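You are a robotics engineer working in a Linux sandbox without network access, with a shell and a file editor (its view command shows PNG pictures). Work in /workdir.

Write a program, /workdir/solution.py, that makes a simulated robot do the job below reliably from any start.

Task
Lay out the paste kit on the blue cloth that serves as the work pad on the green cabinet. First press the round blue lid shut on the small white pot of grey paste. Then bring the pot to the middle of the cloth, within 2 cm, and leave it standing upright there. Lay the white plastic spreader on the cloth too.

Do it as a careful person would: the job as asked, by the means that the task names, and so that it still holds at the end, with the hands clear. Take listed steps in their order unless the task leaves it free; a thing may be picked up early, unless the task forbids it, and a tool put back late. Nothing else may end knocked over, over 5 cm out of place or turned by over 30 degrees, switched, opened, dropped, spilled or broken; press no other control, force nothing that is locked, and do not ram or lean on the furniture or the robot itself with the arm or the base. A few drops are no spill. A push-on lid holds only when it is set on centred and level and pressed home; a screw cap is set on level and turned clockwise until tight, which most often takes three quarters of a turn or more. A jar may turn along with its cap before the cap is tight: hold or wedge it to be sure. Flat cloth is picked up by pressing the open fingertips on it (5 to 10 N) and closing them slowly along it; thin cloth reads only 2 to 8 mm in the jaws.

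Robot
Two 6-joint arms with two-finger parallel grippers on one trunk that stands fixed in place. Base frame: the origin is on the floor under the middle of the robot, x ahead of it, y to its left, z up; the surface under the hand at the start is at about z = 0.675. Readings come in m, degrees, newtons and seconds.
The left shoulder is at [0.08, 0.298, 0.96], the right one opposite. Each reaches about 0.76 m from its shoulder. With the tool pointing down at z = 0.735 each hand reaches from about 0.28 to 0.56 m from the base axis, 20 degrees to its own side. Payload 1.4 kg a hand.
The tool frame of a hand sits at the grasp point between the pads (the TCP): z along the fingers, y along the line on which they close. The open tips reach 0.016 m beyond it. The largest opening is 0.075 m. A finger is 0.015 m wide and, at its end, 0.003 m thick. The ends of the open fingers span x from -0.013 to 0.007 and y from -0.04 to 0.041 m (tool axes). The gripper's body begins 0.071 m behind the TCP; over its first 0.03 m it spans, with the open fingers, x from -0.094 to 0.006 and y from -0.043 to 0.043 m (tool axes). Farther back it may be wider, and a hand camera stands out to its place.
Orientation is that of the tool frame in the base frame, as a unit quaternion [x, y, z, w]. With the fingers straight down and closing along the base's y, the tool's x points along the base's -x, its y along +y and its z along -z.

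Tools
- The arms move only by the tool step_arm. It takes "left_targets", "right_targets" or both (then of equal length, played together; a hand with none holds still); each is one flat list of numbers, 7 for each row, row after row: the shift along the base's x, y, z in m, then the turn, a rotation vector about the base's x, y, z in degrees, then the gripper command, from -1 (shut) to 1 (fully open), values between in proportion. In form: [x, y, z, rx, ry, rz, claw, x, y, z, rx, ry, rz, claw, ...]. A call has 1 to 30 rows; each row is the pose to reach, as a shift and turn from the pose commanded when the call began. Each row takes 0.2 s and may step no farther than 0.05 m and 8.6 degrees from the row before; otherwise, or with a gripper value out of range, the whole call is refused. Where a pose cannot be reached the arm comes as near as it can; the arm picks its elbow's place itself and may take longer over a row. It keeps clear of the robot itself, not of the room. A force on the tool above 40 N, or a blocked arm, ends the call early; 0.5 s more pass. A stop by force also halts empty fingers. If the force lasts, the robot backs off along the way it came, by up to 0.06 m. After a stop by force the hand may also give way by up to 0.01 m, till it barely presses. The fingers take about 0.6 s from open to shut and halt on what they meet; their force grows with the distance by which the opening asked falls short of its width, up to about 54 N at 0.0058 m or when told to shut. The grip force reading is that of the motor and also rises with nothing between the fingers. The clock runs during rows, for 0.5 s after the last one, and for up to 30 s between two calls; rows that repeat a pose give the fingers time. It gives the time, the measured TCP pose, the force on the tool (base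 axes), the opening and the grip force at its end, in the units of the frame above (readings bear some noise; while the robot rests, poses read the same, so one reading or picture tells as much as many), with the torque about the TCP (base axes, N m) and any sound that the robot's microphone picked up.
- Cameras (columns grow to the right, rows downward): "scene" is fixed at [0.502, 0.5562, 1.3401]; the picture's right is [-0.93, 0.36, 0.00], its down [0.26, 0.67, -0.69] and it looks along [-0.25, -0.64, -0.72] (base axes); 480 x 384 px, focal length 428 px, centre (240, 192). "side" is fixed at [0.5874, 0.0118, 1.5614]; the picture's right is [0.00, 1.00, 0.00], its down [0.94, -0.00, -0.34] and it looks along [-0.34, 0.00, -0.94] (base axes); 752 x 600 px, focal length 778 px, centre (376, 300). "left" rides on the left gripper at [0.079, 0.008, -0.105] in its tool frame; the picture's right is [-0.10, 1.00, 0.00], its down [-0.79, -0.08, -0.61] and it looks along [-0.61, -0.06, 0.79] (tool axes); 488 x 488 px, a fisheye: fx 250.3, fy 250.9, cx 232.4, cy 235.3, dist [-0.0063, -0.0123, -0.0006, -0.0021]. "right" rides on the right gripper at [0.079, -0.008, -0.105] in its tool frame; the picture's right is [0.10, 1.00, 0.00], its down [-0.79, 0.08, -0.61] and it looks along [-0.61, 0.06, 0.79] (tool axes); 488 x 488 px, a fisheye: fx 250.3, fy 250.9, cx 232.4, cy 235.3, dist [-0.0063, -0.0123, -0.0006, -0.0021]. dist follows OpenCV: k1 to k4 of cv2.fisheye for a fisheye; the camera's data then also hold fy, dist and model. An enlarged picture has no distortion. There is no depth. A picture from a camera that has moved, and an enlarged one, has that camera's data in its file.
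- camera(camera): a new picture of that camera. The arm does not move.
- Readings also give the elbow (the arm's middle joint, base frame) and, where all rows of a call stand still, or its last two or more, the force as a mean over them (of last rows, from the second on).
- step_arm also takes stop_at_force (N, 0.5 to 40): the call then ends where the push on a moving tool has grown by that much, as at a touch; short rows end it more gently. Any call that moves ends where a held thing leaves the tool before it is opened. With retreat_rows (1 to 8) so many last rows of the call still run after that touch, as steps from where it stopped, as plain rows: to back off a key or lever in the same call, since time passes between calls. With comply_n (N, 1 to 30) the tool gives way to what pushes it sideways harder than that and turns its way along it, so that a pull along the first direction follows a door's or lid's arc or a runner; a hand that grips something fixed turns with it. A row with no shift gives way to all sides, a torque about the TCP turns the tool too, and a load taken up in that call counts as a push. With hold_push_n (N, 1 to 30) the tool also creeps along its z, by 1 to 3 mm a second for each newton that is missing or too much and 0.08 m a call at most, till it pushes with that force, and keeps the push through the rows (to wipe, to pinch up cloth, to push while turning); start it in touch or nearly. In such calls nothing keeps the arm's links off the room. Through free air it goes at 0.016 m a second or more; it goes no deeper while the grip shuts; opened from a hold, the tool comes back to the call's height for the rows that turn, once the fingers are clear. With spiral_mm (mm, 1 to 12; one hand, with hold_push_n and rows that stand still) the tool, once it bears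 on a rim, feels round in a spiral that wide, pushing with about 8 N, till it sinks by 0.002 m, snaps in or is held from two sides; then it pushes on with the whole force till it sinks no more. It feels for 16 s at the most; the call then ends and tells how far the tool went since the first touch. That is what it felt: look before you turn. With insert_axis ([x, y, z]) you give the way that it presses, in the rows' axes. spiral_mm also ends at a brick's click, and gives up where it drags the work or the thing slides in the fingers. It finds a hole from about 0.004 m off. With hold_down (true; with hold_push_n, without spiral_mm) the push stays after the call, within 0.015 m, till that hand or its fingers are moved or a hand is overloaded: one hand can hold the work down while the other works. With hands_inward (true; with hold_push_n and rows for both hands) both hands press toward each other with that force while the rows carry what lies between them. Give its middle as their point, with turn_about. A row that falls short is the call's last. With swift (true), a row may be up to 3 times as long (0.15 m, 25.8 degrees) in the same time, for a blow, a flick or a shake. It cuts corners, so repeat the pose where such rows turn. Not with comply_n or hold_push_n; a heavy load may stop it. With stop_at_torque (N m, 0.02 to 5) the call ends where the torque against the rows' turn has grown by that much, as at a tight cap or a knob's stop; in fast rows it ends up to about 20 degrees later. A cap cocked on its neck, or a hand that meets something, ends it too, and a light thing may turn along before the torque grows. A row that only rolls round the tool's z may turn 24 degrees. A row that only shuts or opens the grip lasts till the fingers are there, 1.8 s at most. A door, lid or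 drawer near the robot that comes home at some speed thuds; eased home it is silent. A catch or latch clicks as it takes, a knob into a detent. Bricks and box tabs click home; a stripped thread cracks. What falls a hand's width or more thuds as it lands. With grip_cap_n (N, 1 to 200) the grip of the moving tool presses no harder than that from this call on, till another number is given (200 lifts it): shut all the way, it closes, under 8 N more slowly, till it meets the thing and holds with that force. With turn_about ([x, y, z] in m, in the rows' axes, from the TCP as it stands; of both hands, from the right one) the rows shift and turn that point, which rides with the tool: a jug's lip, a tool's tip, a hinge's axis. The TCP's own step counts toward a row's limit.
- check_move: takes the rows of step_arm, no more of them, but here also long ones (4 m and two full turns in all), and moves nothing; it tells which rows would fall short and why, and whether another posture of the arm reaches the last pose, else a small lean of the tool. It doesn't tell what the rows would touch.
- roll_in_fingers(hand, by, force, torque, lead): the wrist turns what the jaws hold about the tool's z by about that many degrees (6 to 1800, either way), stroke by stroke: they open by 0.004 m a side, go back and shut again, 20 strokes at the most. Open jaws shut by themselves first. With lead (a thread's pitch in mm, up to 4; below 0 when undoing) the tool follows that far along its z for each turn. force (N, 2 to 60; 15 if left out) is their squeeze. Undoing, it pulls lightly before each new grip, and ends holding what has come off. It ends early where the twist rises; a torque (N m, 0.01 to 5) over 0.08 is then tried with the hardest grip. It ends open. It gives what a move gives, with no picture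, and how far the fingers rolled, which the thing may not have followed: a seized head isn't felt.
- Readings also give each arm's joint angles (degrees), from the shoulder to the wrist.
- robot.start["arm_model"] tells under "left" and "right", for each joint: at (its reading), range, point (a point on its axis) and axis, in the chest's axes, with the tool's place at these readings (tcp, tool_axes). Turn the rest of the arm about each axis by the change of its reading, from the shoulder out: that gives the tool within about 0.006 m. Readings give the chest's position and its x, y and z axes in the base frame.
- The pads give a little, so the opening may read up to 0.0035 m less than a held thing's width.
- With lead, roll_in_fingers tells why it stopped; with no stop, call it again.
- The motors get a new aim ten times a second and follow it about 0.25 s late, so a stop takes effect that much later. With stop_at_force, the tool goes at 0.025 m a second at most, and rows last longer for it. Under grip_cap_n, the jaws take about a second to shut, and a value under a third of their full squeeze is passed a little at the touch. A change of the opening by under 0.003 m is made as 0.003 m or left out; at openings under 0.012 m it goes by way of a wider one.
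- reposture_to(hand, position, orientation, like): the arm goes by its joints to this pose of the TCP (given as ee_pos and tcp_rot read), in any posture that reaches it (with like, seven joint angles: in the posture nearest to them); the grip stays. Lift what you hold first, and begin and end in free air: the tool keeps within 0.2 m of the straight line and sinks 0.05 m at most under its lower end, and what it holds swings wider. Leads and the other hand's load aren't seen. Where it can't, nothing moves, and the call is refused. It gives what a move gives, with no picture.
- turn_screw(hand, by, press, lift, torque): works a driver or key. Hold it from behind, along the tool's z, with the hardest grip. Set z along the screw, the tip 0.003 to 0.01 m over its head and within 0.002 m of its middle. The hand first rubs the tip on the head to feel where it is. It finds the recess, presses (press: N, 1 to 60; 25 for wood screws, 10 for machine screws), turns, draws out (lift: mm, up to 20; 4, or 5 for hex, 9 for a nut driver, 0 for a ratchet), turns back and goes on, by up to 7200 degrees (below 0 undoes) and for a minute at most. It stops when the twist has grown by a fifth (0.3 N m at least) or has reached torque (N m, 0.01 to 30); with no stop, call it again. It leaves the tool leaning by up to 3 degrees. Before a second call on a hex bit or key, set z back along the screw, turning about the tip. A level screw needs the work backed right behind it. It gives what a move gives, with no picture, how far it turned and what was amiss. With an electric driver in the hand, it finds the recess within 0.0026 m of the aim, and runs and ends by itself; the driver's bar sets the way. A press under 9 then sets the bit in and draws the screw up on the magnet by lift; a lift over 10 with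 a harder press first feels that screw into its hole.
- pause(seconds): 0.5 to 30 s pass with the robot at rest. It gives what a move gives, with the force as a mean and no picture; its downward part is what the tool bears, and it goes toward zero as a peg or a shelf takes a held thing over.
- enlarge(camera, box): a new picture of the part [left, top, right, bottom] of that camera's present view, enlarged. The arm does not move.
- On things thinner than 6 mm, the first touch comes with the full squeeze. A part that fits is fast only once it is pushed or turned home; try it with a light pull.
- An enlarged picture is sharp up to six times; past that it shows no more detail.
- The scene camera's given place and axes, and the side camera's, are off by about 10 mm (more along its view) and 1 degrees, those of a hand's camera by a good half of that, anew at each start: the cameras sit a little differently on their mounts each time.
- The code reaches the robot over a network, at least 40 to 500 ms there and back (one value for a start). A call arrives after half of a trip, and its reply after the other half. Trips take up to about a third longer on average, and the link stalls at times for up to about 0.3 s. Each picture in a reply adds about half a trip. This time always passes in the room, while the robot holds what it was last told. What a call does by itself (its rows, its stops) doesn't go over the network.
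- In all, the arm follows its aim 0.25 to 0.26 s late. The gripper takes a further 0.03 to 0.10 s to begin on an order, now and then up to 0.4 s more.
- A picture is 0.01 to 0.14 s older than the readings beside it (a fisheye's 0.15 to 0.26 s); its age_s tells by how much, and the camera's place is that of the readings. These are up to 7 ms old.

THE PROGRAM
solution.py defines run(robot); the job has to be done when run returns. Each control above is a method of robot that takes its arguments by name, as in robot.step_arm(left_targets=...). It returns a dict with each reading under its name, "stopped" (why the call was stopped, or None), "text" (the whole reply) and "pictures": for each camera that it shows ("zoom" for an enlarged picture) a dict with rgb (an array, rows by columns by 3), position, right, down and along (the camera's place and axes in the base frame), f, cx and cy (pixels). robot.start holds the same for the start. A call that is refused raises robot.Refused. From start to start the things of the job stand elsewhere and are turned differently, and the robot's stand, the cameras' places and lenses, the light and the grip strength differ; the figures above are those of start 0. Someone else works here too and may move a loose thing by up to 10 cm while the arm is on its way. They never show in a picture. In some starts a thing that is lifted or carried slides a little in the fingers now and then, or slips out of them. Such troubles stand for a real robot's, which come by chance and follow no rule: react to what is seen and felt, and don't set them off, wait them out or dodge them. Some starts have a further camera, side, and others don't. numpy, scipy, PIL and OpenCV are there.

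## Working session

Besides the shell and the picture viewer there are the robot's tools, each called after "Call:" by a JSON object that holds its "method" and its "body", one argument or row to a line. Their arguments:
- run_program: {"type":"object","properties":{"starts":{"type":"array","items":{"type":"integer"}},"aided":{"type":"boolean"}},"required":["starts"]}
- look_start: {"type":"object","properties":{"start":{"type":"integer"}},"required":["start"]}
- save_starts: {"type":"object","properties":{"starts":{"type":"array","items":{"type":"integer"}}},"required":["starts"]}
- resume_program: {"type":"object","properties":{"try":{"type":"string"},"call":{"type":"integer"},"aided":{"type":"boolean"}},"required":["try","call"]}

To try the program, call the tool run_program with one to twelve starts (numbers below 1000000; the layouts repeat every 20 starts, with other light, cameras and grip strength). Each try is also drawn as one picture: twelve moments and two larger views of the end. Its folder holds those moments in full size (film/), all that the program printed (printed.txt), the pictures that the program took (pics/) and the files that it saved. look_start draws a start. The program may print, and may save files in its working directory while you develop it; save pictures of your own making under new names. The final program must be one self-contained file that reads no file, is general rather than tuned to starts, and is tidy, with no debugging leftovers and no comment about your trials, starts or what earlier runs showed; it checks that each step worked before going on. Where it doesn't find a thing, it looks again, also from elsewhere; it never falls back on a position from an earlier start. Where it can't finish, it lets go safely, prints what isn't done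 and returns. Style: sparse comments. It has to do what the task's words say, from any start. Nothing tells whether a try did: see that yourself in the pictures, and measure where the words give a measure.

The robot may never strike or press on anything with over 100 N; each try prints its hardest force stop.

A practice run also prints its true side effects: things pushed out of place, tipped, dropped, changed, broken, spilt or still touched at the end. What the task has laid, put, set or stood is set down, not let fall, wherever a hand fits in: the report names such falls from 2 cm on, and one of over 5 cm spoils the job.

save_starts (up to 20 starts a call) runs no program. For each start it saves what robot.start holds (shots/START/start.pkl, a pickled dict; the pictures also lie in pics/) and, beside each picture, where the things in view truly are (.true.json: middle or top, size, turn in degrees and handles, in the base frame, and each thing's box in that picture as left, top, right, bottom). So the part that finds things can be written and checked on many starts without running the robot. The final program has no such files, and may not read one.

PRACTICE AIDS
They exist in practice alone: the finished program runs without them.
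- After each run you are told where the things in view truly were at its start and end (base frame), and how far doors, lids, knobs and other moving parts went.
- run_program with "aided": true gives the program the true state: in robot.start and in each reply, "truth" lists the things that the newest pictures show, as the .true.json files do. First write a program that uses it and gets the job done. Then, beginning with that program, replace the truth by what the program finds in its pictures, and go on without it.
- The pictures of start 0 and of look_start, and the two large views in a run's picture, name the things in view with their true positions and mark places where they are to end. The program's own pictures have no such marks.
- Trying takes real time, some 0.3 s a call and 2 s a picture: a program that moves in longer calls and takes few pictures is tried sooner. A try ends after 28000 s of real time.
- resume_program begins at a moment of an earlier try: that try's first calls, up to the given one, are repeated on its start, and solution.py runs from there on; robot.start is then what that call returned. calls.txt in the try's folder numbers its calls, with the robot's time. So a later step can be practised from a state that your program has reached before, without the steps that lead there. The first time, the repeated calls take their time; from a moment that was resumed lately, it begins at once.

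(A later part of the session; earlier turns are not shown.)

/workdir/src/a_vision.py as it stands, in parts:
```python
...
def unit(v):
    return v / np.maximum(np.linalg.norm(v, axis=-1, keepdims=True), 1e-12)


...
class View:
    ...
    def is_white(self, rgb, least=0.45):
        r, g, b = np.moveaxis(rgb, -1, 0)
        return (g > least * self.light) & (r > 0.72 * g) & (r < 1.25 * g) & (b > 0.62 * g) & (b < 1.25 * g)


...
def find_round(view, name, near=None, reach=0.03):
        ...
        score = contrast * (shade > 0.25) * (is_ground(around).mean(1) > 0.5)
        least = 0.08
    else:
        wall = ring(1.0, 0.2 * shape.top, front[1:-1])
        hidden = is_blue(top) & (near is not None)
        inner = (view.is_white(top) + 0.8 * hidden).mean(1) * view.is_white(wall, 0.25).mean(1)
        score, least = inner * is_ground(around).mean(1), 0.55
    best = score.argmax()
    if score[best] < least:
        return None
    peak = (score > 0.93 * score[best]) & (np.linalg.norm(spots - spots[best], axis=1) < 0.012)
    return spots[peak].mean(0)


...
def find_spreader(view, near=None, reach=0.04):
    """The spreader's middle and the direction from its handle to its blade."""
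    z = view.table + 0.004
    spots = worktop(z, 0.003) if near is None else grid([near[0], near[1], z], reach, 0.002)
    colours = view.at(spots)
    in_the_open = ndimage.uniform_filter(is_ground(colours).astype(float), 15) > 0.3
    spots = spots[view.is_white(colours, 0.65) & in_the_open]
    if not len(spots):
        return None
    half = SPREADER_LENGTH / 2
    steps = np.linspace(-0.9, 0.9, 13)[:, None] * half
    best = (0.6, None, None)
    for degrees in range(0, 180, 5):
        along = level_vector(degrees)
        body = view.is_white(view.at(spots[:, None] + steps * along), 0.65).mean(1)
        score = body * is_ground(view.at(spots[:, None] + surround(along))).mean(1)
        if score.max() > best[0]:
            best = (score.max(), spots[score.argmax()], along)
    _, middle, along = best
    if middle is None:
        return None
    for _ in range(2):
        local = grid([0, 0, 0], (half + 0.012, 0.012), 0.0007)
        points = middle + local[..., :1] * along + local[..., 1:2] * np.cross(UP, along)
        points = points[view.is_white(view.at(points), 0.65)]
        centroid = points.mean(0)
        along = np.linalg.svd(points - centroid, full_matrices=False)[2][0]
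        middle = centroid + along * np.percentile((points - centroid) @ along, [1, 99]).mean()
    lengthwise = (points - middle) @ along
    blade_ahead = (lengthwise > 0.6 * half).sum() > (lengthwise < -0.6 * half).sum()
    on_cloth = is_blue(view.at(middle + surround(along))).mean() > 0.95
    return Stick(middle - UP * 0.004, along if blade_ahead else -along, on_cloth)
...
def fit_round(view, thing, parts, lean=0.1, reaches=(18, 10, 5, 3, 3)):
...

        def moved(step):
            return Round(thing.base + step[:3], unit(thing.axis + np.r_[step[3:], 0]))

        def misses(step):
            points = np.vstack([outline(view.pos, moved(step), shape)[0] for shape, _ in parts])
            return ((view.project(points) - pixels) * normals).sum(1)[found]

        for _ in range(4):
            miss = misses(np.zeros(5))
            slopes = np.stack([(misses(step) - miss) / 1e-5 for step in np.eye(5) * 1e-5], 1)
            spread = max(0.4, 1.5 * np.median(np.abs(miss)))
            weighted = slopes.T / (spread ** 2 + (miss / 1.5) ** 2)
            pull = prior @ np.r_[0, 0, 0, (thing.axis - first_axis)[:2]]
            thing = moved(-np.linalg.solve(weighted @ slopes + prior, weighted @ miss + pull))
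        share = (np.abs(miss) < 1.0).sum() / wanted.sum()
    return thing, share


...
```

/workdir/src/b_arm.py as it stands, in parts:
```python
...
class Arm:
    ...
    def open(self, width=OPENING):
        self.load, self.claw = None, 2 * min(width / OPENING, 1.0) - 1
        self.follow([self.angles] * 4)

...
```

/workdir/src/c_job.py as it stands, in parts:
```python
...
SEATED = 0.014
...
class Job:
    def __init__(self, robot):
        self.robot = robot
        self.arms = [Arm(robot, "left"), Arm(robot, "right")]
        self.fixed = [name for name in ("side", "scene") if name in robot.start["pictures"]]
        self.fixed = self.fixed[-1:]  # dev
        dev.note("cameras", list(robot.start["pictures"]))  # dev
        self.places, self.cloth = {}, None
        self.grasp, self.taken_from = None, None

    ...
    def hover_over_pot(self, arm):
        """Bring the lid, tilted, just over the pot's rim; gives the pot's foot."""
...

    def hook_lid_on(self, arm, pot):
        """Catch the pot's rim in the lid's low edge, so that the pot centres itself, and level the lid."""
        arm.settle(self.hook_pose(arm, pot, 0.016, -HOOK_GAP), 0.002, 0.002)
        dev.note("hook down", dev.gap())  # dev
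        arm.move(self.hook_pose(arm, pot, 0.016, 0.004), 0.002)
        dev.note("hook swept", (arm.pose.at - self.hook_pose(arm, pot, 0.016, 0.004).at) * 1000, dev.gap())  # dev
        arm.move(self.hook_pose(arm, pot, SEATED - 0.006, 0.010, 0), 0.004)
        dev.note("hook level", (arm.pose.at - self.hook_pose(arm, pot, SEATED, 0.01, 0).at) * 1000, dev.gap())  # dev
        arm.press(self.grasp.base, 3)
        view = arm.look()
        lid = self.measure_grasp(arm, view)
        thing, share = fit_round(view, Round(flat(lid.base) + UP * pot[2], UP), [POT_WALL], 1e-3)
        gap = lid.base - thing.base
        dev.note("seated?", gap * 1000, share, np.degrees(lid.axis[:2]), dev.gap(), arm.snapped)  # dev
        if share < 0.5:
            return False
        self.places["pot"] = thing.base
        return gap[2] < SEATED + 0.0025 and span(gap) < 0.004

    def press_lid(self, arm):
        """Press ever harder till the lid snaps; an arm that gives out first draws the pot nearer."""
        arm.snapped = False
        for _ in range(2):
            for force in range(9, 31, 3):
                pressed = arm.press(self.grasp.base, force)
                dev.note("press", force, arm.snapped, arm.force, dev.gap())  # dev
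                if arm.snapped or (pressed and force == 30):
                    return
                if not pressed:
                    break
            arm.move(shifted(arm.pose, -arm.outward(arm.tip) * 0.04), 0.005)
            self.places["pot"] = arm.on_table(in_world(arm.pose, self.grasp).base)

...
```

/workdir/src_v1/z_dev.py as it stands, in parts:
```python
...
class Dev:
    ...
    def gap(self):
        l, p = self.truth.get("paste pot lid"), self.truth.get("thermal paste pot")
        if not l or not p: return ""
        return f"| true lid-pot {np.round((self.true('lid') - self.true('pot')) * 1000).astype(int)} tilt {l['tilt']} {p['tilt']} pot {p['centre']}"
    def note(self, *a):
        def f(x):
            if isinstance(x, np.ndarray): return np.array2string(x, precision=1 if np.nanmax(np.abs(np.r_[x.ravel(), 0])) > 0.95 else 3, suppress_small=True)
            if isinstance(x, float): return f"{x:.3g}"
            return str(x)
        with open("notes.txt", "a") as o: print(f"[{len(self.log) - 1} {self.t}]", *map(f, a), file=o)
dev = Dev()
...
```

```bash
cd /workdir && cat src/z_dev.py build.py brief.py rep.py; ls runs | tail -30
```

```text
import pickle
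class Dev:
    NAMES = {"lid": "paste pot lid", "pot": "thermal paste pot", "shut pot": "thermal paste pot", "spreader": "plastic paste spreader", "cloth": "microfibre cloth"}
    def __init__(self): self.truth = {}; self.log = []; self.t = 0
    def take(self, r):
        for t in (r.get("truth") or []): self.truth[t["name"]] = t
        self.t = r.get("time_s", self.t)
    def true(self, name):
        t = self.truth.get(self.NAMES[name])
        if t is None: return np.full(3, np.nan)
        return np.array(t["centre"]) - UP * (t["size"][2] / 2 if "size" in t else 0)
    def gap(self):
        l, p = self.truth.get("paste pot lid"), self.truth.get("thermal paste pot")
        if not l or not p: return ""
        return f"| true lid-pot {np.round((self.true('lid') - self.true('pot')) * 1000).astype(int)} tilt {l['tilt']} {p['tilt']} pot {p['centre']}"
    def note(self, *a):
        def f(x):
            if isinstance(x, np.ndarray): return np.array2string(x, precision=1 if np.nanmax(np.abs(np.r_[x.ravel(), 0])) > 0.95 else 3, suppress_small=True)
            if isinstance(x, float): return f"{x:.3g}"
            return str(x)
        with open("notes.txt", "a") as o: print(f"[{len(self.log) - 1} {self.t}]", *map(f, a), file=o)
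dev = Dev()
class Proxy:
    def __init__(self, robot):
        self.robot, self.start, self.Refused = robot, robot.start, robot.Refused
        dev.take(robot.start); dev.log.append(("start", {}, robot.start))
    def __getattr__(self, name):
        def call(**k):
            r = getattr(self.robot, name)(**k); dev.take(r); dev.log.append((name, k, r))
            h = [l for l in r["text"].splitlines() if "heard" in l]
            if h or r["stopped"]: dev.note("   !!", h, r["stopped"])
            return r
        return call
real_run = run
def run(robot):
    try: real_run(Proxy(robot))
    finally: pickle.dump(dev.log, open("log.pkl", "wb"))
import sys
dev = len(sys.argv) > 1
s = ''.join(open(f'/workdir/src/{n}.py').read() for n in ['a_vision','b_arm','c_job'] + ['z_dev']*dev)
if not dev: s = ''.join(l for l in s.splitlines(True) if not l.rstrip().endswith('# dev'))
compile(s,'solution.py','exec')
open('/workdir/solution.py','w').write(s)
print(len(s.splitlines()),'lines')
import sys,re,glob
for d in sorted(glob.glob(f'runs/{sys.argv[1]}*'),key=lambda d:(d.split('_')[0],int(d.split('start')[1]))):
    L=open(d+'/notes.txt').read().splitlines()
    c=lambda k:sum(k in l for l in L)
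    pr=[l.split(']')[1].split()[1] for l in L if '] press ' in l and 'True' in l]
    print(d[5:],'t',L[-1].split(']')[0][1:],'picks',c('] pick '),'settles',c('settle'),'unw',c('unwound'),'hover',c('] hover'),'hooks',c('seated?'),'snap',pr,'grips',c('  grip '),'search',c('] search'),'spr',c('] spreader'),'surv',c('] survey'),'notips',c('tips not'),'TROUBLE',[l.split('TROUBLE')[1][:50] for l in L if 'TROUBLE' in l],[l.split('!!')[1][:90] for l in L if '!!' in l and 'snap' not in l])
"""helpers to replay logged pictures"""
import pickle,sys,glob
from solution import *
np.set_printoptions(precision=3,suppress=True,linewidth=200)
def load(run): return pickle.load(open(f'/workdir/runs/{run}/log.pkl','rb'))
def pics(log): return [(i,n,list(r['pictures'].values())[0]) for i,(n,k,r) in enumerate(log) if i and r.get('pictures')]
def show(items,cols=4,w=300):
    from mont import mont
    mont([np.ascontiguousarray(np.asarray(p['rgb'])[...,::-1]) for _,p in items],'/workdir/v/m.png',cols,w,[l for l,_ in items])
def arm_at(log,i,side,mount=None):
    class R: pass
    r=R();r.start=log[0][2];a=Arm(r,side)
    for n,k,rep in log[:i]:
        if side+'_ee_pos' in rep: a.take_in(rep)
    r.enlarge=r.camera=lambda **k: log[i][2]
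    if mount is not None: a.mount=np.array(mount)
    return a
def tipmarks(a,view):
    im=view.rgb.copy();gap=a.pose.axes[:,1]*(a.width+0.003)
    for s in (1,-1):
        t=a.tip+s*gap/2;ray=sight_fingertip(view,t,a.pose.axes[:,2])
        cv2.circle(im,tuple(int(x) for x in view.project(t)),2,(255,255,0),-1)
        if ray is not None: cv2.circle(im,tuple(int(x) for x in view.project(view.pos+ray*.1)),2,(255,0,0),-1)
    return {'rgb':im.clip(0,255).astype(np.uint8)}
dev.note=lambda *a:None
010_start13
010_start2
010_start3
010_start4
010_start5
010_start6
011_start10
011_start11
011_start12
011_start14
011_start15
011_start16
011_start17
011_start18
011_start3
011_start4
011_start8
011_start9
012_start11
012_start17
012_start20
012_start22
012_start24
012_start26
012_start28
012_start29
012_start33
012_start34
012_start36
012_start39
```

```bash
cd /workdir && cat t11.py && python3 t11.py 2>&1 | tail -40; python3 brief.py 012; cat runs/012_start39/notes.txt
```

```text
import glob,re,numpy as np
num=lambda s:np.array([float(x) for x in re.findall(r'-?\d+\.?\d*(?:e-?\d+)?',s)])
R=[]
for d in sorted(glob.glob('runs/01[012]_*')):
    L=open(d+'/notes.txt').read().splitlines()
    g=lambda k:[l for l in L if k in l][0]
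    br=lambda l:re.findall(r'\[([^\]]*)\]',l)[1:]
    lean=num(br(g('measure lid'))[1]);sw=br(g('hook swept'));lv=br(g('hook level'));pot=num(lv[2])
    o=pot[:2]-[0.08,0.298];r=np.linalg.norm(o);o/=r
    aim=8 if d[5:8]=='012' else 13
    e1=num(sw[1])[2]-22.75-num(sw[0])[2];e2=num(lv[1])[2]-14-num(lv[0])[2]
    R.append((lean@o,r,e1,e2,num(lv[1])[2],num(lv[0])[2]+14-aim,d[5:]))
for r in sorted(R): print('lean %5.1f r %.2f e_tilt %4.1f e_level %4.1f  z %2.0f above aim %4.1f %s'%r)
lean  -4.8 r 0.62 e_tilt  2.1 e_level  5.3  z 15 above aim  1.7 012_start26
lean  -4.4 r 0.51 e_tilt  1.9 e_level  7.4  z 20 above aim  4.6 012_start11
lean  -4.4 r 0.56 e_tilt  0.8 e_level  5.2  z 18 above aim -0.2 010_start6
lean  -4.4 r 0.51 e_tilt  1.5 e_level  6.8  z 21 above aim  1.2 011_start11
lean  -3.4 r 0.48 e_tilt  1.1 e_level  5.3  z 15 above aim  1.7 012_start17
lean  -3.3 r 0.47 e_tilt  1.1 e_level  5.8  z 21 above aim  2.2 011_start17
lean  -1.3 r 0.42 e_tilt  1.2 e_level  4.8  z 19 above aim  1.2 011_start8
lean  -0.8 r 0.51 e_tilt  1.2 e_level  3.6  z 17 above aim  0.4 011_start15
lean  -0.7 r 0.42 e_tilt  1.4 e_level  5.5  z 15 above aim  1.5 012_start28
lean  -0.5 r 0.46 e_tilt  1.1 e_level  3.0  z 17 above aim  1.0 011_start9
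lean  -0.3 r 0.52 e_tilt  0.6 e_level  1.7  z 15 above aim  0.3 011_start10
lean  -0.1 r 0.45 e_tilt  0.6 e_level  1.1  z 15 above aim  0.9 010_start5
lean  -0.1 r 0.46 e_tilt  0.9 e_level  2.9  z 15 above aim  4.1 012_start29
lean   0.1 r 0.47 e_tilt  1.5 e_level  3.2  z 15 above aim  3.8 012_start36
lean   0.5 r 0.46 e_tilt  1.4 e_level  2.4  z 15 above aim -0.4 011_start16
lean   0.7 r 0.57 e_tilt  1.1 e_level  0.8  z 15 above aim  1.2 010_start4
lean   0.8 r 0.46 e_tilt  1.0 e_level  2.3  z 15 above aim  4.7 012_start20
lean   0.8 r 0.57 e_tilt  0.8 e_level  0.6  z 15 above aim  1.4 011_start4
lean   0.9 r 0.37 e_tilt  0.4 e_level  1.4  z 15 above aim  0.6 011_start14
lean   0.9 r 0.56 e_tilt  1.1 e_level  1.5  z 15 above aim  5.5 012_start33
lean   0.9 r 0.58 e_tilt  0.5 e_level  0.7  z 15 above aim  6.3 012_start24
lean   1.0 r 0.51 e_tilt  0.2 e_level  0.0  z 15 above aim  2.0 011_start12
lean   1.1 r 0.56 e_tilt  0.4 e_level  0.2  z 15 above aim  1.8 010_start13
lean   1.2 r 0.37 e_tilt  0.8 e_level  1.3  z 14 above aim  4.7 012_start34
lean   1.7 r 0.47 e_tilt  1.6 e_level  1.0  z 15 above aim  1.0 010_start3
lean   1.8 r 0.47 e_tilt  1.2 e_level  0.9  z 15 above aim  1.1 011_start3
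lean   2.3 r 0.41 e_tilt  1.1 e_level -1.5  z 14 above aim  7.5 012_start22
lean   2.4 r 0.41 e_tilt  0.9 e_level -1.9  z 14 above aim  2.9 010_start2
lean   2.8 r 0.47 e_tilt  0.5 e_level -1.9  z 14 above aim  2.9 011_start18
lean   4.7 r 0.33 e_tilt  1.2 e_level -2.8  z 13 above aim  7.8 012_start39
012_start11 t 105 168.0 picks 5 settles 15 unw 0 hover 4 hooks 2 snap ['12'] grips 3 search 4 spr 2 surv 4 notips 0 TROUBLE [] []
012_start17 t 92 154.0 picks 6 settles 14 unw 0 hover 2 hooks 1 snap ['12'] grips 3 search 3 spr 2 surv 4 notips 0 TROUBLE [] []
012_start20 t 127 196.2 picks 5 settles 14 unw 0 hover 2 hooks 1 snap ['9'] grips 3 search 3 spr 2 surv 20 notips 1 TROUBLE [] []
012_start22 t 96 147.8 picks 5 settles 14 unw 0 hover 2 hooks 1 snap ['9'] grips 3 search 4 spr 3 surv 4 notips 0 TROUBLE [] []
012_start24 t 88 166.7 picks 5 settles 11 unw 0 hover 3 hooks 1 snap ['9'] grips 3 search 3 spr 2 surv 4 notips 0 TROUBLE [] []
012_start26 t 145 193.2 picks 24 settles 18 unw 0 hover 3 hooks 1 snap ['9'] grips 3 search 3 spr 2 surv 6 notips 3 TROUBLE [' the hand did not get to the lid', ' the hand did not get to the lid'] []
012_start28 t 67 114.2 picks 2 settles 12 unw 0 hover 2 hooks 1 snap ['9'] grips 2 search 3 spr 2 surv 3 notips 0 TROUBLE [] []
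012_start29 t 124 199.0 picks 5 settles 11 unw 0 hover 1 hooks 1 snap ['9'] grips 3 search 3 spr 2 surv 21 notips 1 TROUBLE [] []
012_start33 t 105 195.6 picks 5 settles 21 unw 1 hover 3 hooks 1 snap ['9'] grips 3 search 4 spr 2 surv 4 notips 0 TROUBLE [] []
012_start34 t 80 154.8 picks 2 settles 13 unw 1 hover 2 hooks 1 snap ['9'] grips 2 search 5 spr 3 surv 3 notips 1 TROUBLE [] []
012_start36 t 67 120.3 picks 2 settles 9 unw 0 hover 3 hooks 1 snap ['12'] grips 2 search 3 spr 2 surv 3 notips 0 TROUBLE [] []
012_start39 t 75 128.3 picks 2 settles 13 unw 0 hover 3 hooks 1 snap [] grips 2 search 3 spr 2 surv 3 notips 1 TROUBLE [] []
[0 0.0] cameras ['scene', 'right', 'left', 'side']
[3 4.9] survey 1 lid [  13.5 -234.3    4. ] 1 true [  11. -231.    3.]
[4 4.9] search pot [0.388 0.193 0.675] [0.367 0.199 0.675]
[6 9.8]   tips [-3.7 -3.2 -1.2] 0.166
[6 9.8]   measure lid [-2.3  5.5 -6.9] [ 4.  -2.8] [1. 0.] from near [ 20.3 -12.    6.9]
[6 9.8] pick lid 25 None [-14.    8.  -56.2] true [-14.1   4.9 -50.7]
[7 13.6]   settle 1 [-0.114  0.41  -0.317] [ 0.152 -0.064 -0.07 ] lead [-0.028 -0.023  0.111 -0.238  0.024 -0.187]
[8 13.6]   measure lid [ 2.6  1.9 -8.3] [-0.417  0.181] [1. 1.] from near [0.192 0.03  0.302]
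[8 13.6] pick lid 31 0 [-0.067 -0.302 -0.089] true [ 0.1 -3.5  5.8]
[8 13.6] anchor lid [-15.5   8.4  -0. ] cloth off [ 5.1 -1.4  1. ]
[9 16.4]   grip 0.048
[12 20.2]   grasp [-0.6 -0.1  1. ] [ 0.238 -0.026  0.065] [0.793 0.793]
[12 20.2]   measure pot [  3.3   3.4 -12.7] [-0.003  0.006] [1.  0.6] from near [17.2 -9.4  4.3]
[12 20.2] hover [-26.6  14.6 -11. ] | true lid-pot [ 18 -12  44] tilt 16 0 pot [0.367, 0.199, 0.685]
[14 22.1]   grasp [ 0.28  -0.05  -0.056] [-0.172 -0.021 -0.043] [0.793 0.793]
[14 22.1]   measure pot [  2.9   3.6 -12.7] [-0.005  0.001] [1.] from near [ 0.341 -0.199  0.008]
[14 22.1] hover [-9.7  1.8 -3.3] | true lid-pot [ 0  1 36] tilt 16 0 pot [0.367, 0.199, 0.685]
[15 24.1]   settle 1 [-2.2  0.1 -1.2] [-0.166  0.244 -0.066] lead [-0.108  0.235  0.112 -0.858 -0.085  0.021]
[16 25.2]   settle 2 [ 2.6 -1.   1.1] [-0.19  -0.636 -0.006] lead [-0.103  0.081 -0.03  -0.654  0.019 -0.035]
[17 26.4]   settle 3 [1.8 0.1 0.9] [-0.168 -0.232  0.103] lead [-0.131  0.003  0.026 -0.299 -0.001 -0.043]
[18 27.5]   settle 4 [-0.833  0.359 -0.028] [0.253 0.18  0.129] lead [-0.044  0.052  0.095 -0.281  0.054 -0.048]
[19 27.5]   grasp [-0.062 -0.01   0.012] [0.038 0.047 0.006] [0.772 0.772]
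[19 27.5]   measure pot [  2.1   2.3 -12.9] [-0.008  0.001] [1. 1.] from near [0.8 1.3 0.3]
[19 27.5] hover [-0.  -1.3 -0.2] | true lid-pot [-9  4 33] tilt 16 0 pot [0.367, 0.199, 0.685]
[20 30.3]   settle 1 [-0.392  0.77  -0.862] [0.219 0.064 0.01 ] lead [-0.088  0.153  0.113 -0.537 -0.001 -0.056]
[20 30.3] hook down | true lid-pot [-9  4 23] tilt 16 0 pot [0.367, 0.199, 0.685]
[21 32.4] hook swept [ 0.7 -0.7  1. ] | true lid-pot [-1  0 25] tilt 16 0 pot [0.369, 0.198, 0.685]
[22 37.8]    !! ['heard: snap'] None
[22 37.8] hook level [11.6 -3.8  1.8] | true lid-pot [ 0  0 13] tilt 0 0 pot [0.389, 0.191, 0.685]
[24 39.1]   grasp [-0.333  0.143 -0.001] [ 3.  -1.2  0.1] [0.815 0.815]
[24 39.1] seated? [ 1.2 -0.4 12.3] 0.958 [ 0.608 -0.141] | true lid-pot [ 0  0 13] tilt 0 0 pot [0.389, 0.191, 0.685] True
[25 41.4] press 9 False [-0.4  0.9 14.8] | true lid-pot [ 0  1 13] tilt 0 0 pot [0.389, 0.19, 0.685]
[26 42.7] press 12 False [-3.6  0.6 17.8] | true lid-pot [ 0  1 13] tilt 0 0 pot [0.39, 0.19, 0.685]
[27 44.1] press 15 False [-6.8  0.7 23.1] | true lid-pot [ 0  0 13] tilt 0 0 pot [0.39, 0.19, 0.685]
[28 45.4] press 18 False [-3.3  2.1 23.8] | true lid-pot [ 0  0 13] tilt 0 0 pot [0.39, 0.19, 0.685]
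[29 46.8] press 21 False [-3.8  0.3 25.2] | true lid-pot [ 0  0 13] tilt 0 0 pot [0.39, 0.19, 0.685]
[30 48.1] press 24 False [-2.6 -0.5 29.1] | true lid-pot [ 0  0 13] tilt 0 0 pot [0.39, 0.19, 0.685]
[31 49.5] press 27 False [-1.7 -1.  29.2] | true lid-pot [ 0  0 13] tilt 0 0 pot [0.391, 0.19, 0.685]
[32 50.8] press 30 False [-0.3  0.6 30.4] | true lid-pot [ 0  0 13] tilt 0 0 pot [0.391, 0.19, 0.685]
[35 57.5]   grasp [-0.2  0.   1.3] [ 0.635 -0.367 -0.028] [0.837 0.826]
[35 57.5] follows? [-0.885  0.305  0.333] 0.958 | true lid-pot [ 0  0 13] tilt 2 2 pot [0.381, 0.193, 0.706]
[37 63.1]   grasp [-0.187  0.031 -0.813] [ 1.2 -1.2 -0.1] [0.629 0.629]
[38 65.0]   settle 1 [-2.8  1.8 -3.4] [ 0.373  0.584 -0.072] lead [-0.094  0.221 -0.015 -0.446 -0.007 -0.157]
[39 66.1]   settle 2 [-0.6  1.5 -2.6] [0.158 0.434 0.024] lead [-0.105  0.121 -0.117 -0.58   0.07  -0.189]
[40 67.4]   settle 3 [-0.6  0.5 -1.2] [ 0.292 -0.169  0.016] lead [-0.037 -0.027 -0.064 -0.694  0.182 -0.205]
[41 69.2]   lower 2.82 [-0.1 -0.1  4.8]
[42 70.6]   lower -1.18 [ 0.8 -1.   2.3]
[43 71.9]   lower -5.18 [ 2.4 -3.   2.1]
[44 73.3]   eased [ 2.3 -2.7  2.7]
[47 77.4]   tips not seen
[47 77.4]   measure shut pot [ 4.   4.2 -5.8] [0.513 0.103] [0.907 0.907] from near [-1.   0.4 -3.5]
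[49 83.2] survey 1 shut pot [-1.5  5.7  0. ] 1 true [-2.  6. -2.]
[49 83.2] anchor shut pot [-16.   13.7  -0. ] cloth off [4.5 3.9 1. ]
[50 83.2] search spreader [0.344 0.134 0.675] [0.329 0.141 0.675]
[52 87.4] spreader [ 2.6  4.  -8.4] 5.93 -173 [-23.8   9.6 -70.4] [-0.8 -4.3 36.3]
[54 90.5]   tips [-3.7 -3.3 -0.6] 0.698
[54 90.5] spreader [ 3.1  6.9 -8.4] 5.55 -173 [ -0.2   2.7 -35.5] [-0.37   0.14  -0.056]
[56 94.8]   settle 1 [ 0.059 -0.289  0.275] [0.212 0.085 0.358] lead [-0.318  0.334  0.065 -0.804 -0.116 -0.241]
[57 96.4]   lower 4.27 [ 2.3 -1.2  5.6]
[58 97.7]   lower 0.275 [ 2.2 -1.3  5.5]
[59 99.0]   eased [ 1.9 -0.8  5.7]
[60 102.0]   grip 0.009
[63 109.0]   settle 1 [-0.7  1.4 -1.7] [0.154 0.127 0.274] lead [-0.131  0.549  0.436 -0.833  0.02  -0.266]
[64 110.2]   settle 2 [-1.2  0.9 -1.9] [ 0.228  0.074 -0.187] lead [-0.107  0.553  0.23  -0.728 -0.038 -0.367]
[65 111.6]   settle 3 [-0.8 -0.1 -1.5] [-0.025  0.041 -0.222] lead [-0.131  0.559 -0.006 -0.598 -0.077 -0.281]
[66 113.4]   lower 2.48 [ 2.1 -2.1  7.1]
[67 114.8]   lower -1.52 [ 3.3 -2.8  6.7]
[68 116.3]   eased [ 2.8 -2.   7.6]
[72 122.0] search spreader [ 0.502 -0.041  0.667] [ 0.492 -0.038  0.68 ]
[75 128.3] survey 1 shut pot [-1.5  5.7  0. ] 1 true [-2.  6. -2.]
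[75 128.3] anchor shut pot [-16.   13.7   0. ] cloth off [4.5 3.9 1. ]
```

```bash
cd /workdir && grep -n "survey\|anchor\|search" runs/012_start20/notes.txt | head -40; grep -n "survey\|anchor\|search" runs/012_start29/notes.txt | head -40; ls runs/012_start20
```

```text
2:[3 4.9] survey 1 lid [  16.6 -229.9    4. ] 0.0304 true [  11. -231.    3.]
3:[4 4.9] survey 2 lid [  22.  -239.3    4. ] 0.0455 true [  11. -231.    3.]
4:[7 9.0] survey 4 lid [  25.1 -234.6    4. ] 0.189 true [  11. -231.    3.]
5:[9 11.7] survey 5 lid [  21.6 -237.2    4. ] 0.221 true [  11. -231.    3.]
6:[11 15.0] survey 6 lid [  20.1 -236.4    4. ] 0.972 true [  11. -231.    3.]
7:[14 18.9] search pot [0.532 0.217 0.675] [0.523 0.227 0.675]
17:[20 27.9] anchor lid [19.9  4.2  0. ] cloth off [11.1 -4.8  1. ]
49:[53 79.8] survey 2 shut pot [-5.7 -3.7  0. ] 0.0481 true [-12.   4.  -2.]
50:[54 79.8] survey 3 shut pot [-6.3  7.9  0. ] 0.0482 true [-12.   4.  -2.]
51:[56 83.8] survey 4 shut pot [-11.9   0.7   0. ] 0.178 true [-12.   4.  -2.]
52:[58 86.5] survey 5 shut pot [-11.4  -1.6   0. ] 0.217 true [-12.   4.  -2.]
53:[60 89.5] survey 6 shut pot [-12.8   2.9   0. ] 0.996 true [-12.   4.  -2.]
54:[60 89.5] anchor shut pot [-3.8 -6.9  0. ] cloth off [-0.1 -4.7  1.1]
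62:[66 101.4] anchor shut pot [2.  8.9 0. ] cloth off [1.9 4.2 1.1]
74:[84 125.0] survey 2 shut pot [10.7 -5.3  0. ] 0.0466 true [ 4.  1. -2.]
75:[85 125.0] survey 3 shut pot [7.5 2.9 0. ] 0.0461 true [ 4.  1. -2.]
76:[87 128.9] survey 4 shut pot [ 6.7 -1.3  0. ] 0.0504 true [ 4.  1. -2.]
77:[89 131.6] survey 5 shut pot [ 4.5 -3.   0. ] 0.216 true [ 4.  1. -2.]
78:[91 134.8] survey 6 shut pot [3.1 1.7 0. ] 0.978 true [ 4.  1. -2.]
79:[91 134.8] anchor shut pot [0.2 4.2 0. ] cloth off [3.4 6.4 1.3]
80:[93 138.7] search spreader [0.348 0.171 0.675] [0.35  0.161 0.675]
96:[116 180.4] search spreader [0.492 0.013 0.675] [0.488 0.018 0.68 ]
97:[120 186.3] survey 2 shut pot [11.6 -4.6  0. ] 0.047 true [ 4.  1. -2.]
98:[121 186.3] survey 3 shut pot [7.6 2.9 0. ] 0.0479 true [ 4.  1. -2.]
99:[123 190.3] survey 4 shut pot [ 6.1 -0.6  0. ] 0.0502 true [ 4.  1. -2.]
100:[125 193.0] survey 5 shut pot [ 4.8 -2.3  0. ] 0.217 true [ 4.  1. -2.]
101:[127 196.2] survey 6 shut pot [3.1 0.2 0. ] 1 true [ 4.  1. -2.]
102:[127 196.2] anchor shut pot [ 0.1  3.2 -0. ] cloth off [3.5 5.5 1.3]
2:[3 5.2] survey 1 lid [  15.7 -238.6    4. ] 0.0419 true [  11. -231.    3.]
3:[4 5.2] survey 2 lid [  20.3 -240.     4. ] 0.045 true [  11. -231.    3.]
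4:[5 5.2] survey 3 lid [  27.7 -223.8    4. ] 0.208 true [  11. -231.    3.]
5:[7 9.4] survey 4 lid [  22.4 -236.9    4. ] 0.0531 true [  11. -231.    3.]
6:[9 12.3] survey 5 lid [  21.5 -236.8    4. ] 0.207 true [  11. -231.    3.]
7:[11 15.6] survey 6 lid [  22.8 -234.4    4. ] 0.238 true [  11. -231.    3.]
8:[13 19.6] search pot [0.52  0.216 0.675] [0.528 0.214 0.675]
18:[20 29.4] anchor lid [23.  -2.3  0. ] cloth off [10.8 -4.3  1. ]
43:[48 76.6] survey 2 shut pot [-7.7 -7.7  0. ] 0.0443 true [-15.   1.  -2.]
44:[49 76.6] survey 3 shut pot [-17.7   6.2   0. ] 0.213 true [-15.   1.  -2.]
45:[51 80.8] survey 4 shut pot [-10.8  -3.4   0. ] 0.0499 true [-15.   1.  -2.]
46:[53 83.5] survey 5 shut pot [-15.4  -5.3   0. ] 0.203 true [-15.   1.  -2.]
47:[55 86.8] survey 6 shut pot [-15.6   0.4   0. ] 0.798 true [-15.   1.  -2.]
48:[55 86.8] anchor shut pot [ 3.6 -8.7  0. ] cloth off [-2.4 -6.7  2.5]
56:[61 98.9] anchor shut pot [ 5.2  1.1 -0. ] cloth off [ 2.8 -5.6  2.5]
69:[80 124.6] survey 2 shut pot [ 8.7 -5.8  0. ] 0.0418 true [ 1.  2. -2.]
70:[81 124.6] survey 3 shut pot [2.2 0.8 0. ] 0.187 true [ 1.  2. -2.]
71:[83 128.8] survey 4 shut pot [ 4.6 -2.9  0. ] 0.0506 true [ 1.  2. -2.]
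72:[85 131.6] survey 5 shut pot [ 1.6 -3.5  0. ] 0.204 true [ 1.  2. -2.]
73:[87 134.7] survey 6 shut pot [-0.044  0.707  0.   ] 0.824 true [ 1.  2. -2.]
74:[87 134.7] anchor shut pot [ 4.1 -8.7 -0. ] cloth off [ 3.8 -5.3  2.8]
75:[89 138.8] search spreader [0.401 0.267 0.675] [0.411 0.263 0.675]
91:[113 182.7] search spreader [0.479 0.017 0.677] [0.478 0.025 0.68 ]
92:[117 188.8] survey 2 shut pot [ 8.4 -6.7  0. ] 0.0432 true [ 1.  2. -2.]
93:[118 188.8] survey 3 shut pot [3.8 1.  0. ] 0.187 true [ 1.  2. -2.]
94:[120 192.9] survey 4 shut pot [ 4.8 -2.6  0. ] 0.05 true [ 1.  2. -2.]
95:[122 195.7] survey 5 shut pot [ 0.8 -4.2  0. ] 0.204 true [ 1.  2. -2.]
96:[124 199.0] survey 6 shut pot [0.  1.6 0. ] 0.802 true [ 1.  2. -2.]
97:[124 199.0] anchor shut pot [ 3.9 -8.4 -0. ] cloth off [ 3.9 -4.8  2.8]
calls.txt
film
film.png
log.pkl
notes.txt
pics
printed.txt
solution.py
```

```bash
cd /workdir && cp -r src src_v2 && python3 - <<'EOF'
import re
def sub(f,a,b):
    s=open(f).read(); assert s.count(a)==1,(a,s.count(a)); open(f,'w').write(s.replace(a,b))
A,B,C='src/a_vision.py','src/b_arm.py','src/c_job.py'
sub(A,"""    spots = spots[view.is_white(colours, 0.65) & in_the_open]
""","""    steep = unit(view.pos - spots)[..., 2] > 0.4
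    spots = spots[view.is_white(colours, 0.65) & in_the_open & steep]
""")
sub(A,"""    if score[best] < least:
        return None
    peak""","""    if score[best] < (least if near is None else least / 2):
        return None
    peak""")
sub(C,"""        for _ in range(4):
            if self.hook_lid_on(arm, self.hover_over_pot(arm)):
                self.press_lid(arm)
""","""        for deeper in (0.0, 0.002, 0.004, 0.002):
            if self.hook_lid_on(arm, self.hover_over_pot(arm), deeper):
                self.press_lid(arm)
""")
sub(C,"""    def hook_lid_on(self, arm, pot):
        \"\"\"Catch the pot's rim in the lid's low edge, so that the pot centres itself, and level the lid.\"\"\"
""","""    def hook_lid_on(self, arm, pot, deeper):
        \"\"\"Catch the pot's rim in the lid's low edge, so that the pot centres itself, and level the lid.\"\"\"
        # A hand that leans at the wrist also rises or sinks unread as its pitch changes.
        height = SEATED - 0.0045 - deeper - 0.057 * arm.lean[0, 2]
        arm.snapped = False
""")
sub(C,"SEATED - 0.006, 0.010, 0), 0.004)","height, 0.010, 0), 0.004)")
sub(C,"""        arm.snapped = False
        for _ in range(2):
            for force in range(9, 31, 3):
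                pressed""","""        for _ in range(2):
            for force in range(9, 31, 3):
                pressed""")
sub(C,"""        self.fixed = self.fixed[-1:]  # dev
""","""        self.fixed = dev.cameras(self.fixed)  # dev
""")
sub(C,"""        dev.note("hook level", (arm""","""        dev.note("hook level", height * 1000, (arm""")
sub('src/z_dev.py',"    def gap(self):","    def cameras(self, names): return names\n    def gap(self):")
EOF
python3 build.py dev; cat t5.py; sed -n 1,30p runs/012_start33/notes.txt
```

```text
1116 lines
import sys;sys.path.insert(0,'src')
from a_vision import *
import pickle,json,glob,time
np.set_printoptions(precision=0,suppress=True,linewidth=200)
def truth(s):
    T={}
    for f in glob.glob(f'shots/{s}/pics/*.true.json'):
        for t in json.load(open(f))['things']: T[t['name']]=t
    return [np.array(T[n]['centre'])[:2] for n in ('paste pot lid','thermal paste pot','plastic paste spreader','microfibre cloth')],T['plastic paste spreader']['yaw']
t0=time.time()
f=lambda a:'   --    ' if a is None else '%4.0f %4.0f'%tuple(a*1000)
for c in sys.argv[1:]:
  for s in range(20):
    d=pickle.load(open(f'shots/{s}/start.pkl','rb'));T,yaw=truth(s)
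    v=View(d['pictures'][c])
    l=find_round(v,'lid');p=find_round(v,'pot');sp=find_spreader(v);cl=find_cloth(v)
    e=[None if a is None else a[:2]-t for a,t in zip((l,p,sp and sp.middle,cl and cl.middle),T)]
    print(c,'%2d'%s,'|'.join(f(a) for a in e),'| %3.0f'%((heading(sp.along)-yaw+90)%180-90) if sp else '|  --','%.2f'%cl.weight if cl else '', 'cloth-pot',f(e[3]-e[1]) if e[3] is not None and e[1] is not None else '')
print(time.time()-t0)
[0 0.0] cameras ['scene', 'right', 'left', 'side']
[3 5.9] survey 1 lid [   6.8 -233.9    4. ] 0.17 true [  11. -231.    3.]
[4 5.9] search pot [0.634 0.229 0.675] [0.624 0.207 0.675]
[6 12.2]   tips [ 4.8 -1.8 -6.6] 0.579
[6 12.2]   measure lid [ 0.4 -2.4 -1.1] [0.921 0.085] [1.  0.2] from near [10.6 16.9  1.1]
[6 12.2] pick lid 33 None [ -8.9 -19.9 -52.2] true [ -7.6 -18.7 -53.5]
[8 14.4]   tips [ 4.6 -1.7 -6.5] 0.783
[8 14.4]   measure lid [ 1.6 -1.7 -0.6] [0.068 0.035] [1. 1.] from near [-0.098 -0.548 -0.521]
[8 14.4] pick lid 33 None [  0.3   0.2 -49.5] true [  1.4   0.8 -51.4]
[9 18.2]   settle 1 [-1.1  0.6 -0.3] [-0.071  0.034 -0.114] lead [ 0.022  0.16  -0.071 -0.416 -0.003 -0.035]
[10 18.2]   measure lid [ 2.5 -0.8 -0.2] [-0.275  0.202] [1. 1.] from near [-0.788 -0.871 -0.416]
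[10 18.2] pick lid 33 0 [2.  0.3 0.4] true [ 2.4 -0.  -1.8]
[10 18.2] anchor lid [ -8.6 -15.2  -0. ] cloth off [-1.8 -3.7  1. ]
[11 21.5]   grip 0.0478
[15 27.8]   grasp [-0.9 -0.1 -1. ] [ 0.555 -0.283  0.157] [0.815 0.815]
[15 27.8]   measure pot [10.3 22.  -0.3] [0. 0.] [0.] from near [0. 0. 0.]
[18 32.5] search pot [0.637 0.233 0.675] [0.624 0.207 0.675]
[21 38.1]   grasp [-1.3  0.2 -0.2] [ 0.345 -0.478  0.111] [0.815 0.815]
[21 38.1]   measure pot [1.7 1.  0. ] [-0.014 -0.002] [1. 0.] from near [11.7 25.2 -0.3]
[21 38.1] hover [-21.3 -22.8  -7.9] | true lid-pot [12 25 41] tilt 16 0 pot [0.624, 0.207, 0.685]
[23 40.4]   grasp [ 0.636 -0.21  -0.027] [-0.406  0.246 -0.124] [0.837 0.837]
[23 40.4]   measure pot [ 1.3 -1.6  0.9] [-0.013 -0.017] [1.] from near [ 0.4  2.6 -0.9]
[23 40.4] hover [-9.9 -1.4 -1.4] | true lid-pot [ 0  3 34] tilt 16 0 pot [0.624, 0.207, 0.685]
[24 42.7]   settle 1 [ 0.412  0.338 -0.292] [ 0.029 -0.314  0.147] lead [-0.017  0.007 -0.197 -0.583  0.157  0.063]
[25 42.7]   grasp [-0.062  0.026 -0.005] [0.057 0.02  0.016] [0.826 0.826]
[25 42.7]   measure pot [ 1.3 -1.5  0.5] [-0.017 -0.026] [1. 1.] from near [-0.028 -0.141  0.426]
[25 42.7] hover [-0.403  0.118 -0.202] | true lid-pot [-9  2 33] tilt 17 0 pot [0.624, 0.207, 0.685]
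[26 45.9]   settle 1 [0.9 0.4 2.1] [-0.3   -0.228 -0.02 ] lead [-0.064 -0.041 -0.241 -0.368 -0.025  0.011]
[27 47.1]   settle 2 [1.  0.2 2.1] [ 0.114 -0.263  0.172] lead [ 0.014  0.082 -0.283 -0.311  0.126 -0.031]
[28 48.5]   settle 3 [0.8 0.  1.9] [-0.032 -0.099 -0.023] lead [-0.003  0.198 -0.29  -0.3   -0.004 -0.041]
```

```bash
cd /workdir && python3 t5.py scene side | awk '{print}' | head -50
```

```text
scene  0  -13   -2| -14   -7| -14   -2| -16   -7 |   0 0.22 cloth-pot   -2    0
scene  1   -2   15|  -4    8| -10   15|  -2    6 |  -2 0.23 cloth-pot    2   -3
scene  2    9   -5|   4  -13|   8  -11|  11   -6 |   0 0.89 cloth-pot    7    7
scene  3   12   -2|   7   -6|  11   -3|  12   -9 |   1 0.21 cloth-pot    6   -3
scene  4  -28  -28| -28  -22| -20  -26| -21  -14 |   1 1.00 cloth-pot    7    9
scene  5   -9   17|  -9    8|  -8   14| -10   10 |   0 0.26 cloth-pot   -1    2
scene  6    7   -5|   6   -7|   8   -6|   9  -11 |   0 0.22 cloth-pot    3   -4
scene  7   -1    5|  -4    1|  -9    1|   0   -2 |  -4 0.27 cloth-pot    4   -3
scene  8    6  -20|   5  -16|   6  -23|   9  -12 |   1 0.92 cloth-pot    4    4
scene  9    9   11|   8   17|  11   13|   6   13 |   1 0.24 cloth-pot   -2   -4
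scene 10  -26    7| -28    1| -35    7| -33    2 |   0 0.27 cloth-pot   -5    1
scene 11    4   -3|  -2    6|   4   -4|   7    2 |  -2 0.21 cloth-pot    9   -4
scene 12    7    3|   4   -3|   8    3|   8   -3 |   1 0.20 cloth-pot    4    0
scene 13   -2    7|  -7    3|  -2    3|   0    3 |  -0 0.26 cloth-pot    7    0
scene 14   10    2|   4   10|   6   -1|  11   -0 |  -3 0.21 cloth-pot    7  -10
scene 15  -11   22|  -9   13|  -7   21| -16   17 |  -2 0.29 cloth-pot   -7    4
scene 16    3   46|   0   36|   4   43|  -1   45 |  -0 0.27 cloth-pot   -1    9
scene 17  -10    8| -12    4| -10    5| -11    4 |  -2 0.25 cloth-pot    2    0
scene 18   -6   -7|  -7    2|  -4   -6|  -5   -1 |  -1 1.00 cloth-pot    2   -3
scene 19    2   31|   7   23|   4   27|   8   27 |   2 0.16 cloth-pot    1    5
side  0   -2   -3|  -5    2|  -3   -2|  -6   -3 |   1 0.88 cloth-pot   -1   -5
side  1    8   -1|  10   -6|   1    6|   8   -3 |  -2 1.00 cloth-pot   -2    3
side  2    6   10|  10   17|   5   11|   5   13 |  -1 0.22 cloth-pot   -5   -4
side  3   -1    8|   2   10|  -2    8|  -2    7 |  -0 0.99 cloth-pot   -4   -3
side  4    1   -5|   6    0|   2   -4|   3   -6 |   1 0.84 cloth-pot   -3   -6
side  5    0   13|  -3   20|  -3   13|   1   11 |  -0 1.00 cloth-pot    4   -9
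side  6    1   -4|   3   -1|   2   -3|   2   -3 |  -0 0.93 cloth-pot   -1   -2
side  7    2  -11|   2   -6|   4  -11|  -1   -6 |  -1 1.00 cloth-pot   -3    0
side  8    2    7|   0   11|   0    8|   0    9 |   0 0.94 cloth-pot    0   -2
side  9    8   11|   5   18|   7   12|   6   12 |   1 1.00 cloth-pot    1   -6
side 10    3    4|   3    9|   3    6|   2    5 |  -2 1.00 cloth-pot   -1   -4
side 11   -4    0|  -5    3|  -5    2|  -4   -3 |  -1 1.00 cloth-pot    1   -6
side 12    0    6|   2   11|  -1    7|   1    3 |  -0 0.97 cloth-pot   -1   -8
side 13  -10   -4| -10    1| -12   -2|  -9   -6 |  -0 1.00 cloth-pot    1   -7
side 14  -13  -20| -17  -17| -17  -25| -13  -19 |  -2 1.00 cloth-pot    4   -2
side 15    8    0|   4    2|   8   -2|   7    2 |  -1 1.00 cloth-pot    3   -0
side 16    5    3|   6    3|   4    3|   5    2 |  -0 1.00 cloth-pot   -1   -1
side 17    9   -6|  10   -4|   9   -7|  11   -9 |   0 0.98 cloth-pot    1   -5
side 18   -2   -8|  -1   -4|  -1   -9|   1   -9 |   0 1.00 cloth-pot    2   -5
side 19    5    2|   7    6|   6    3|   7    1 |  -1 0.11 cloth-pot   -0   -5
30.595181703567505
```

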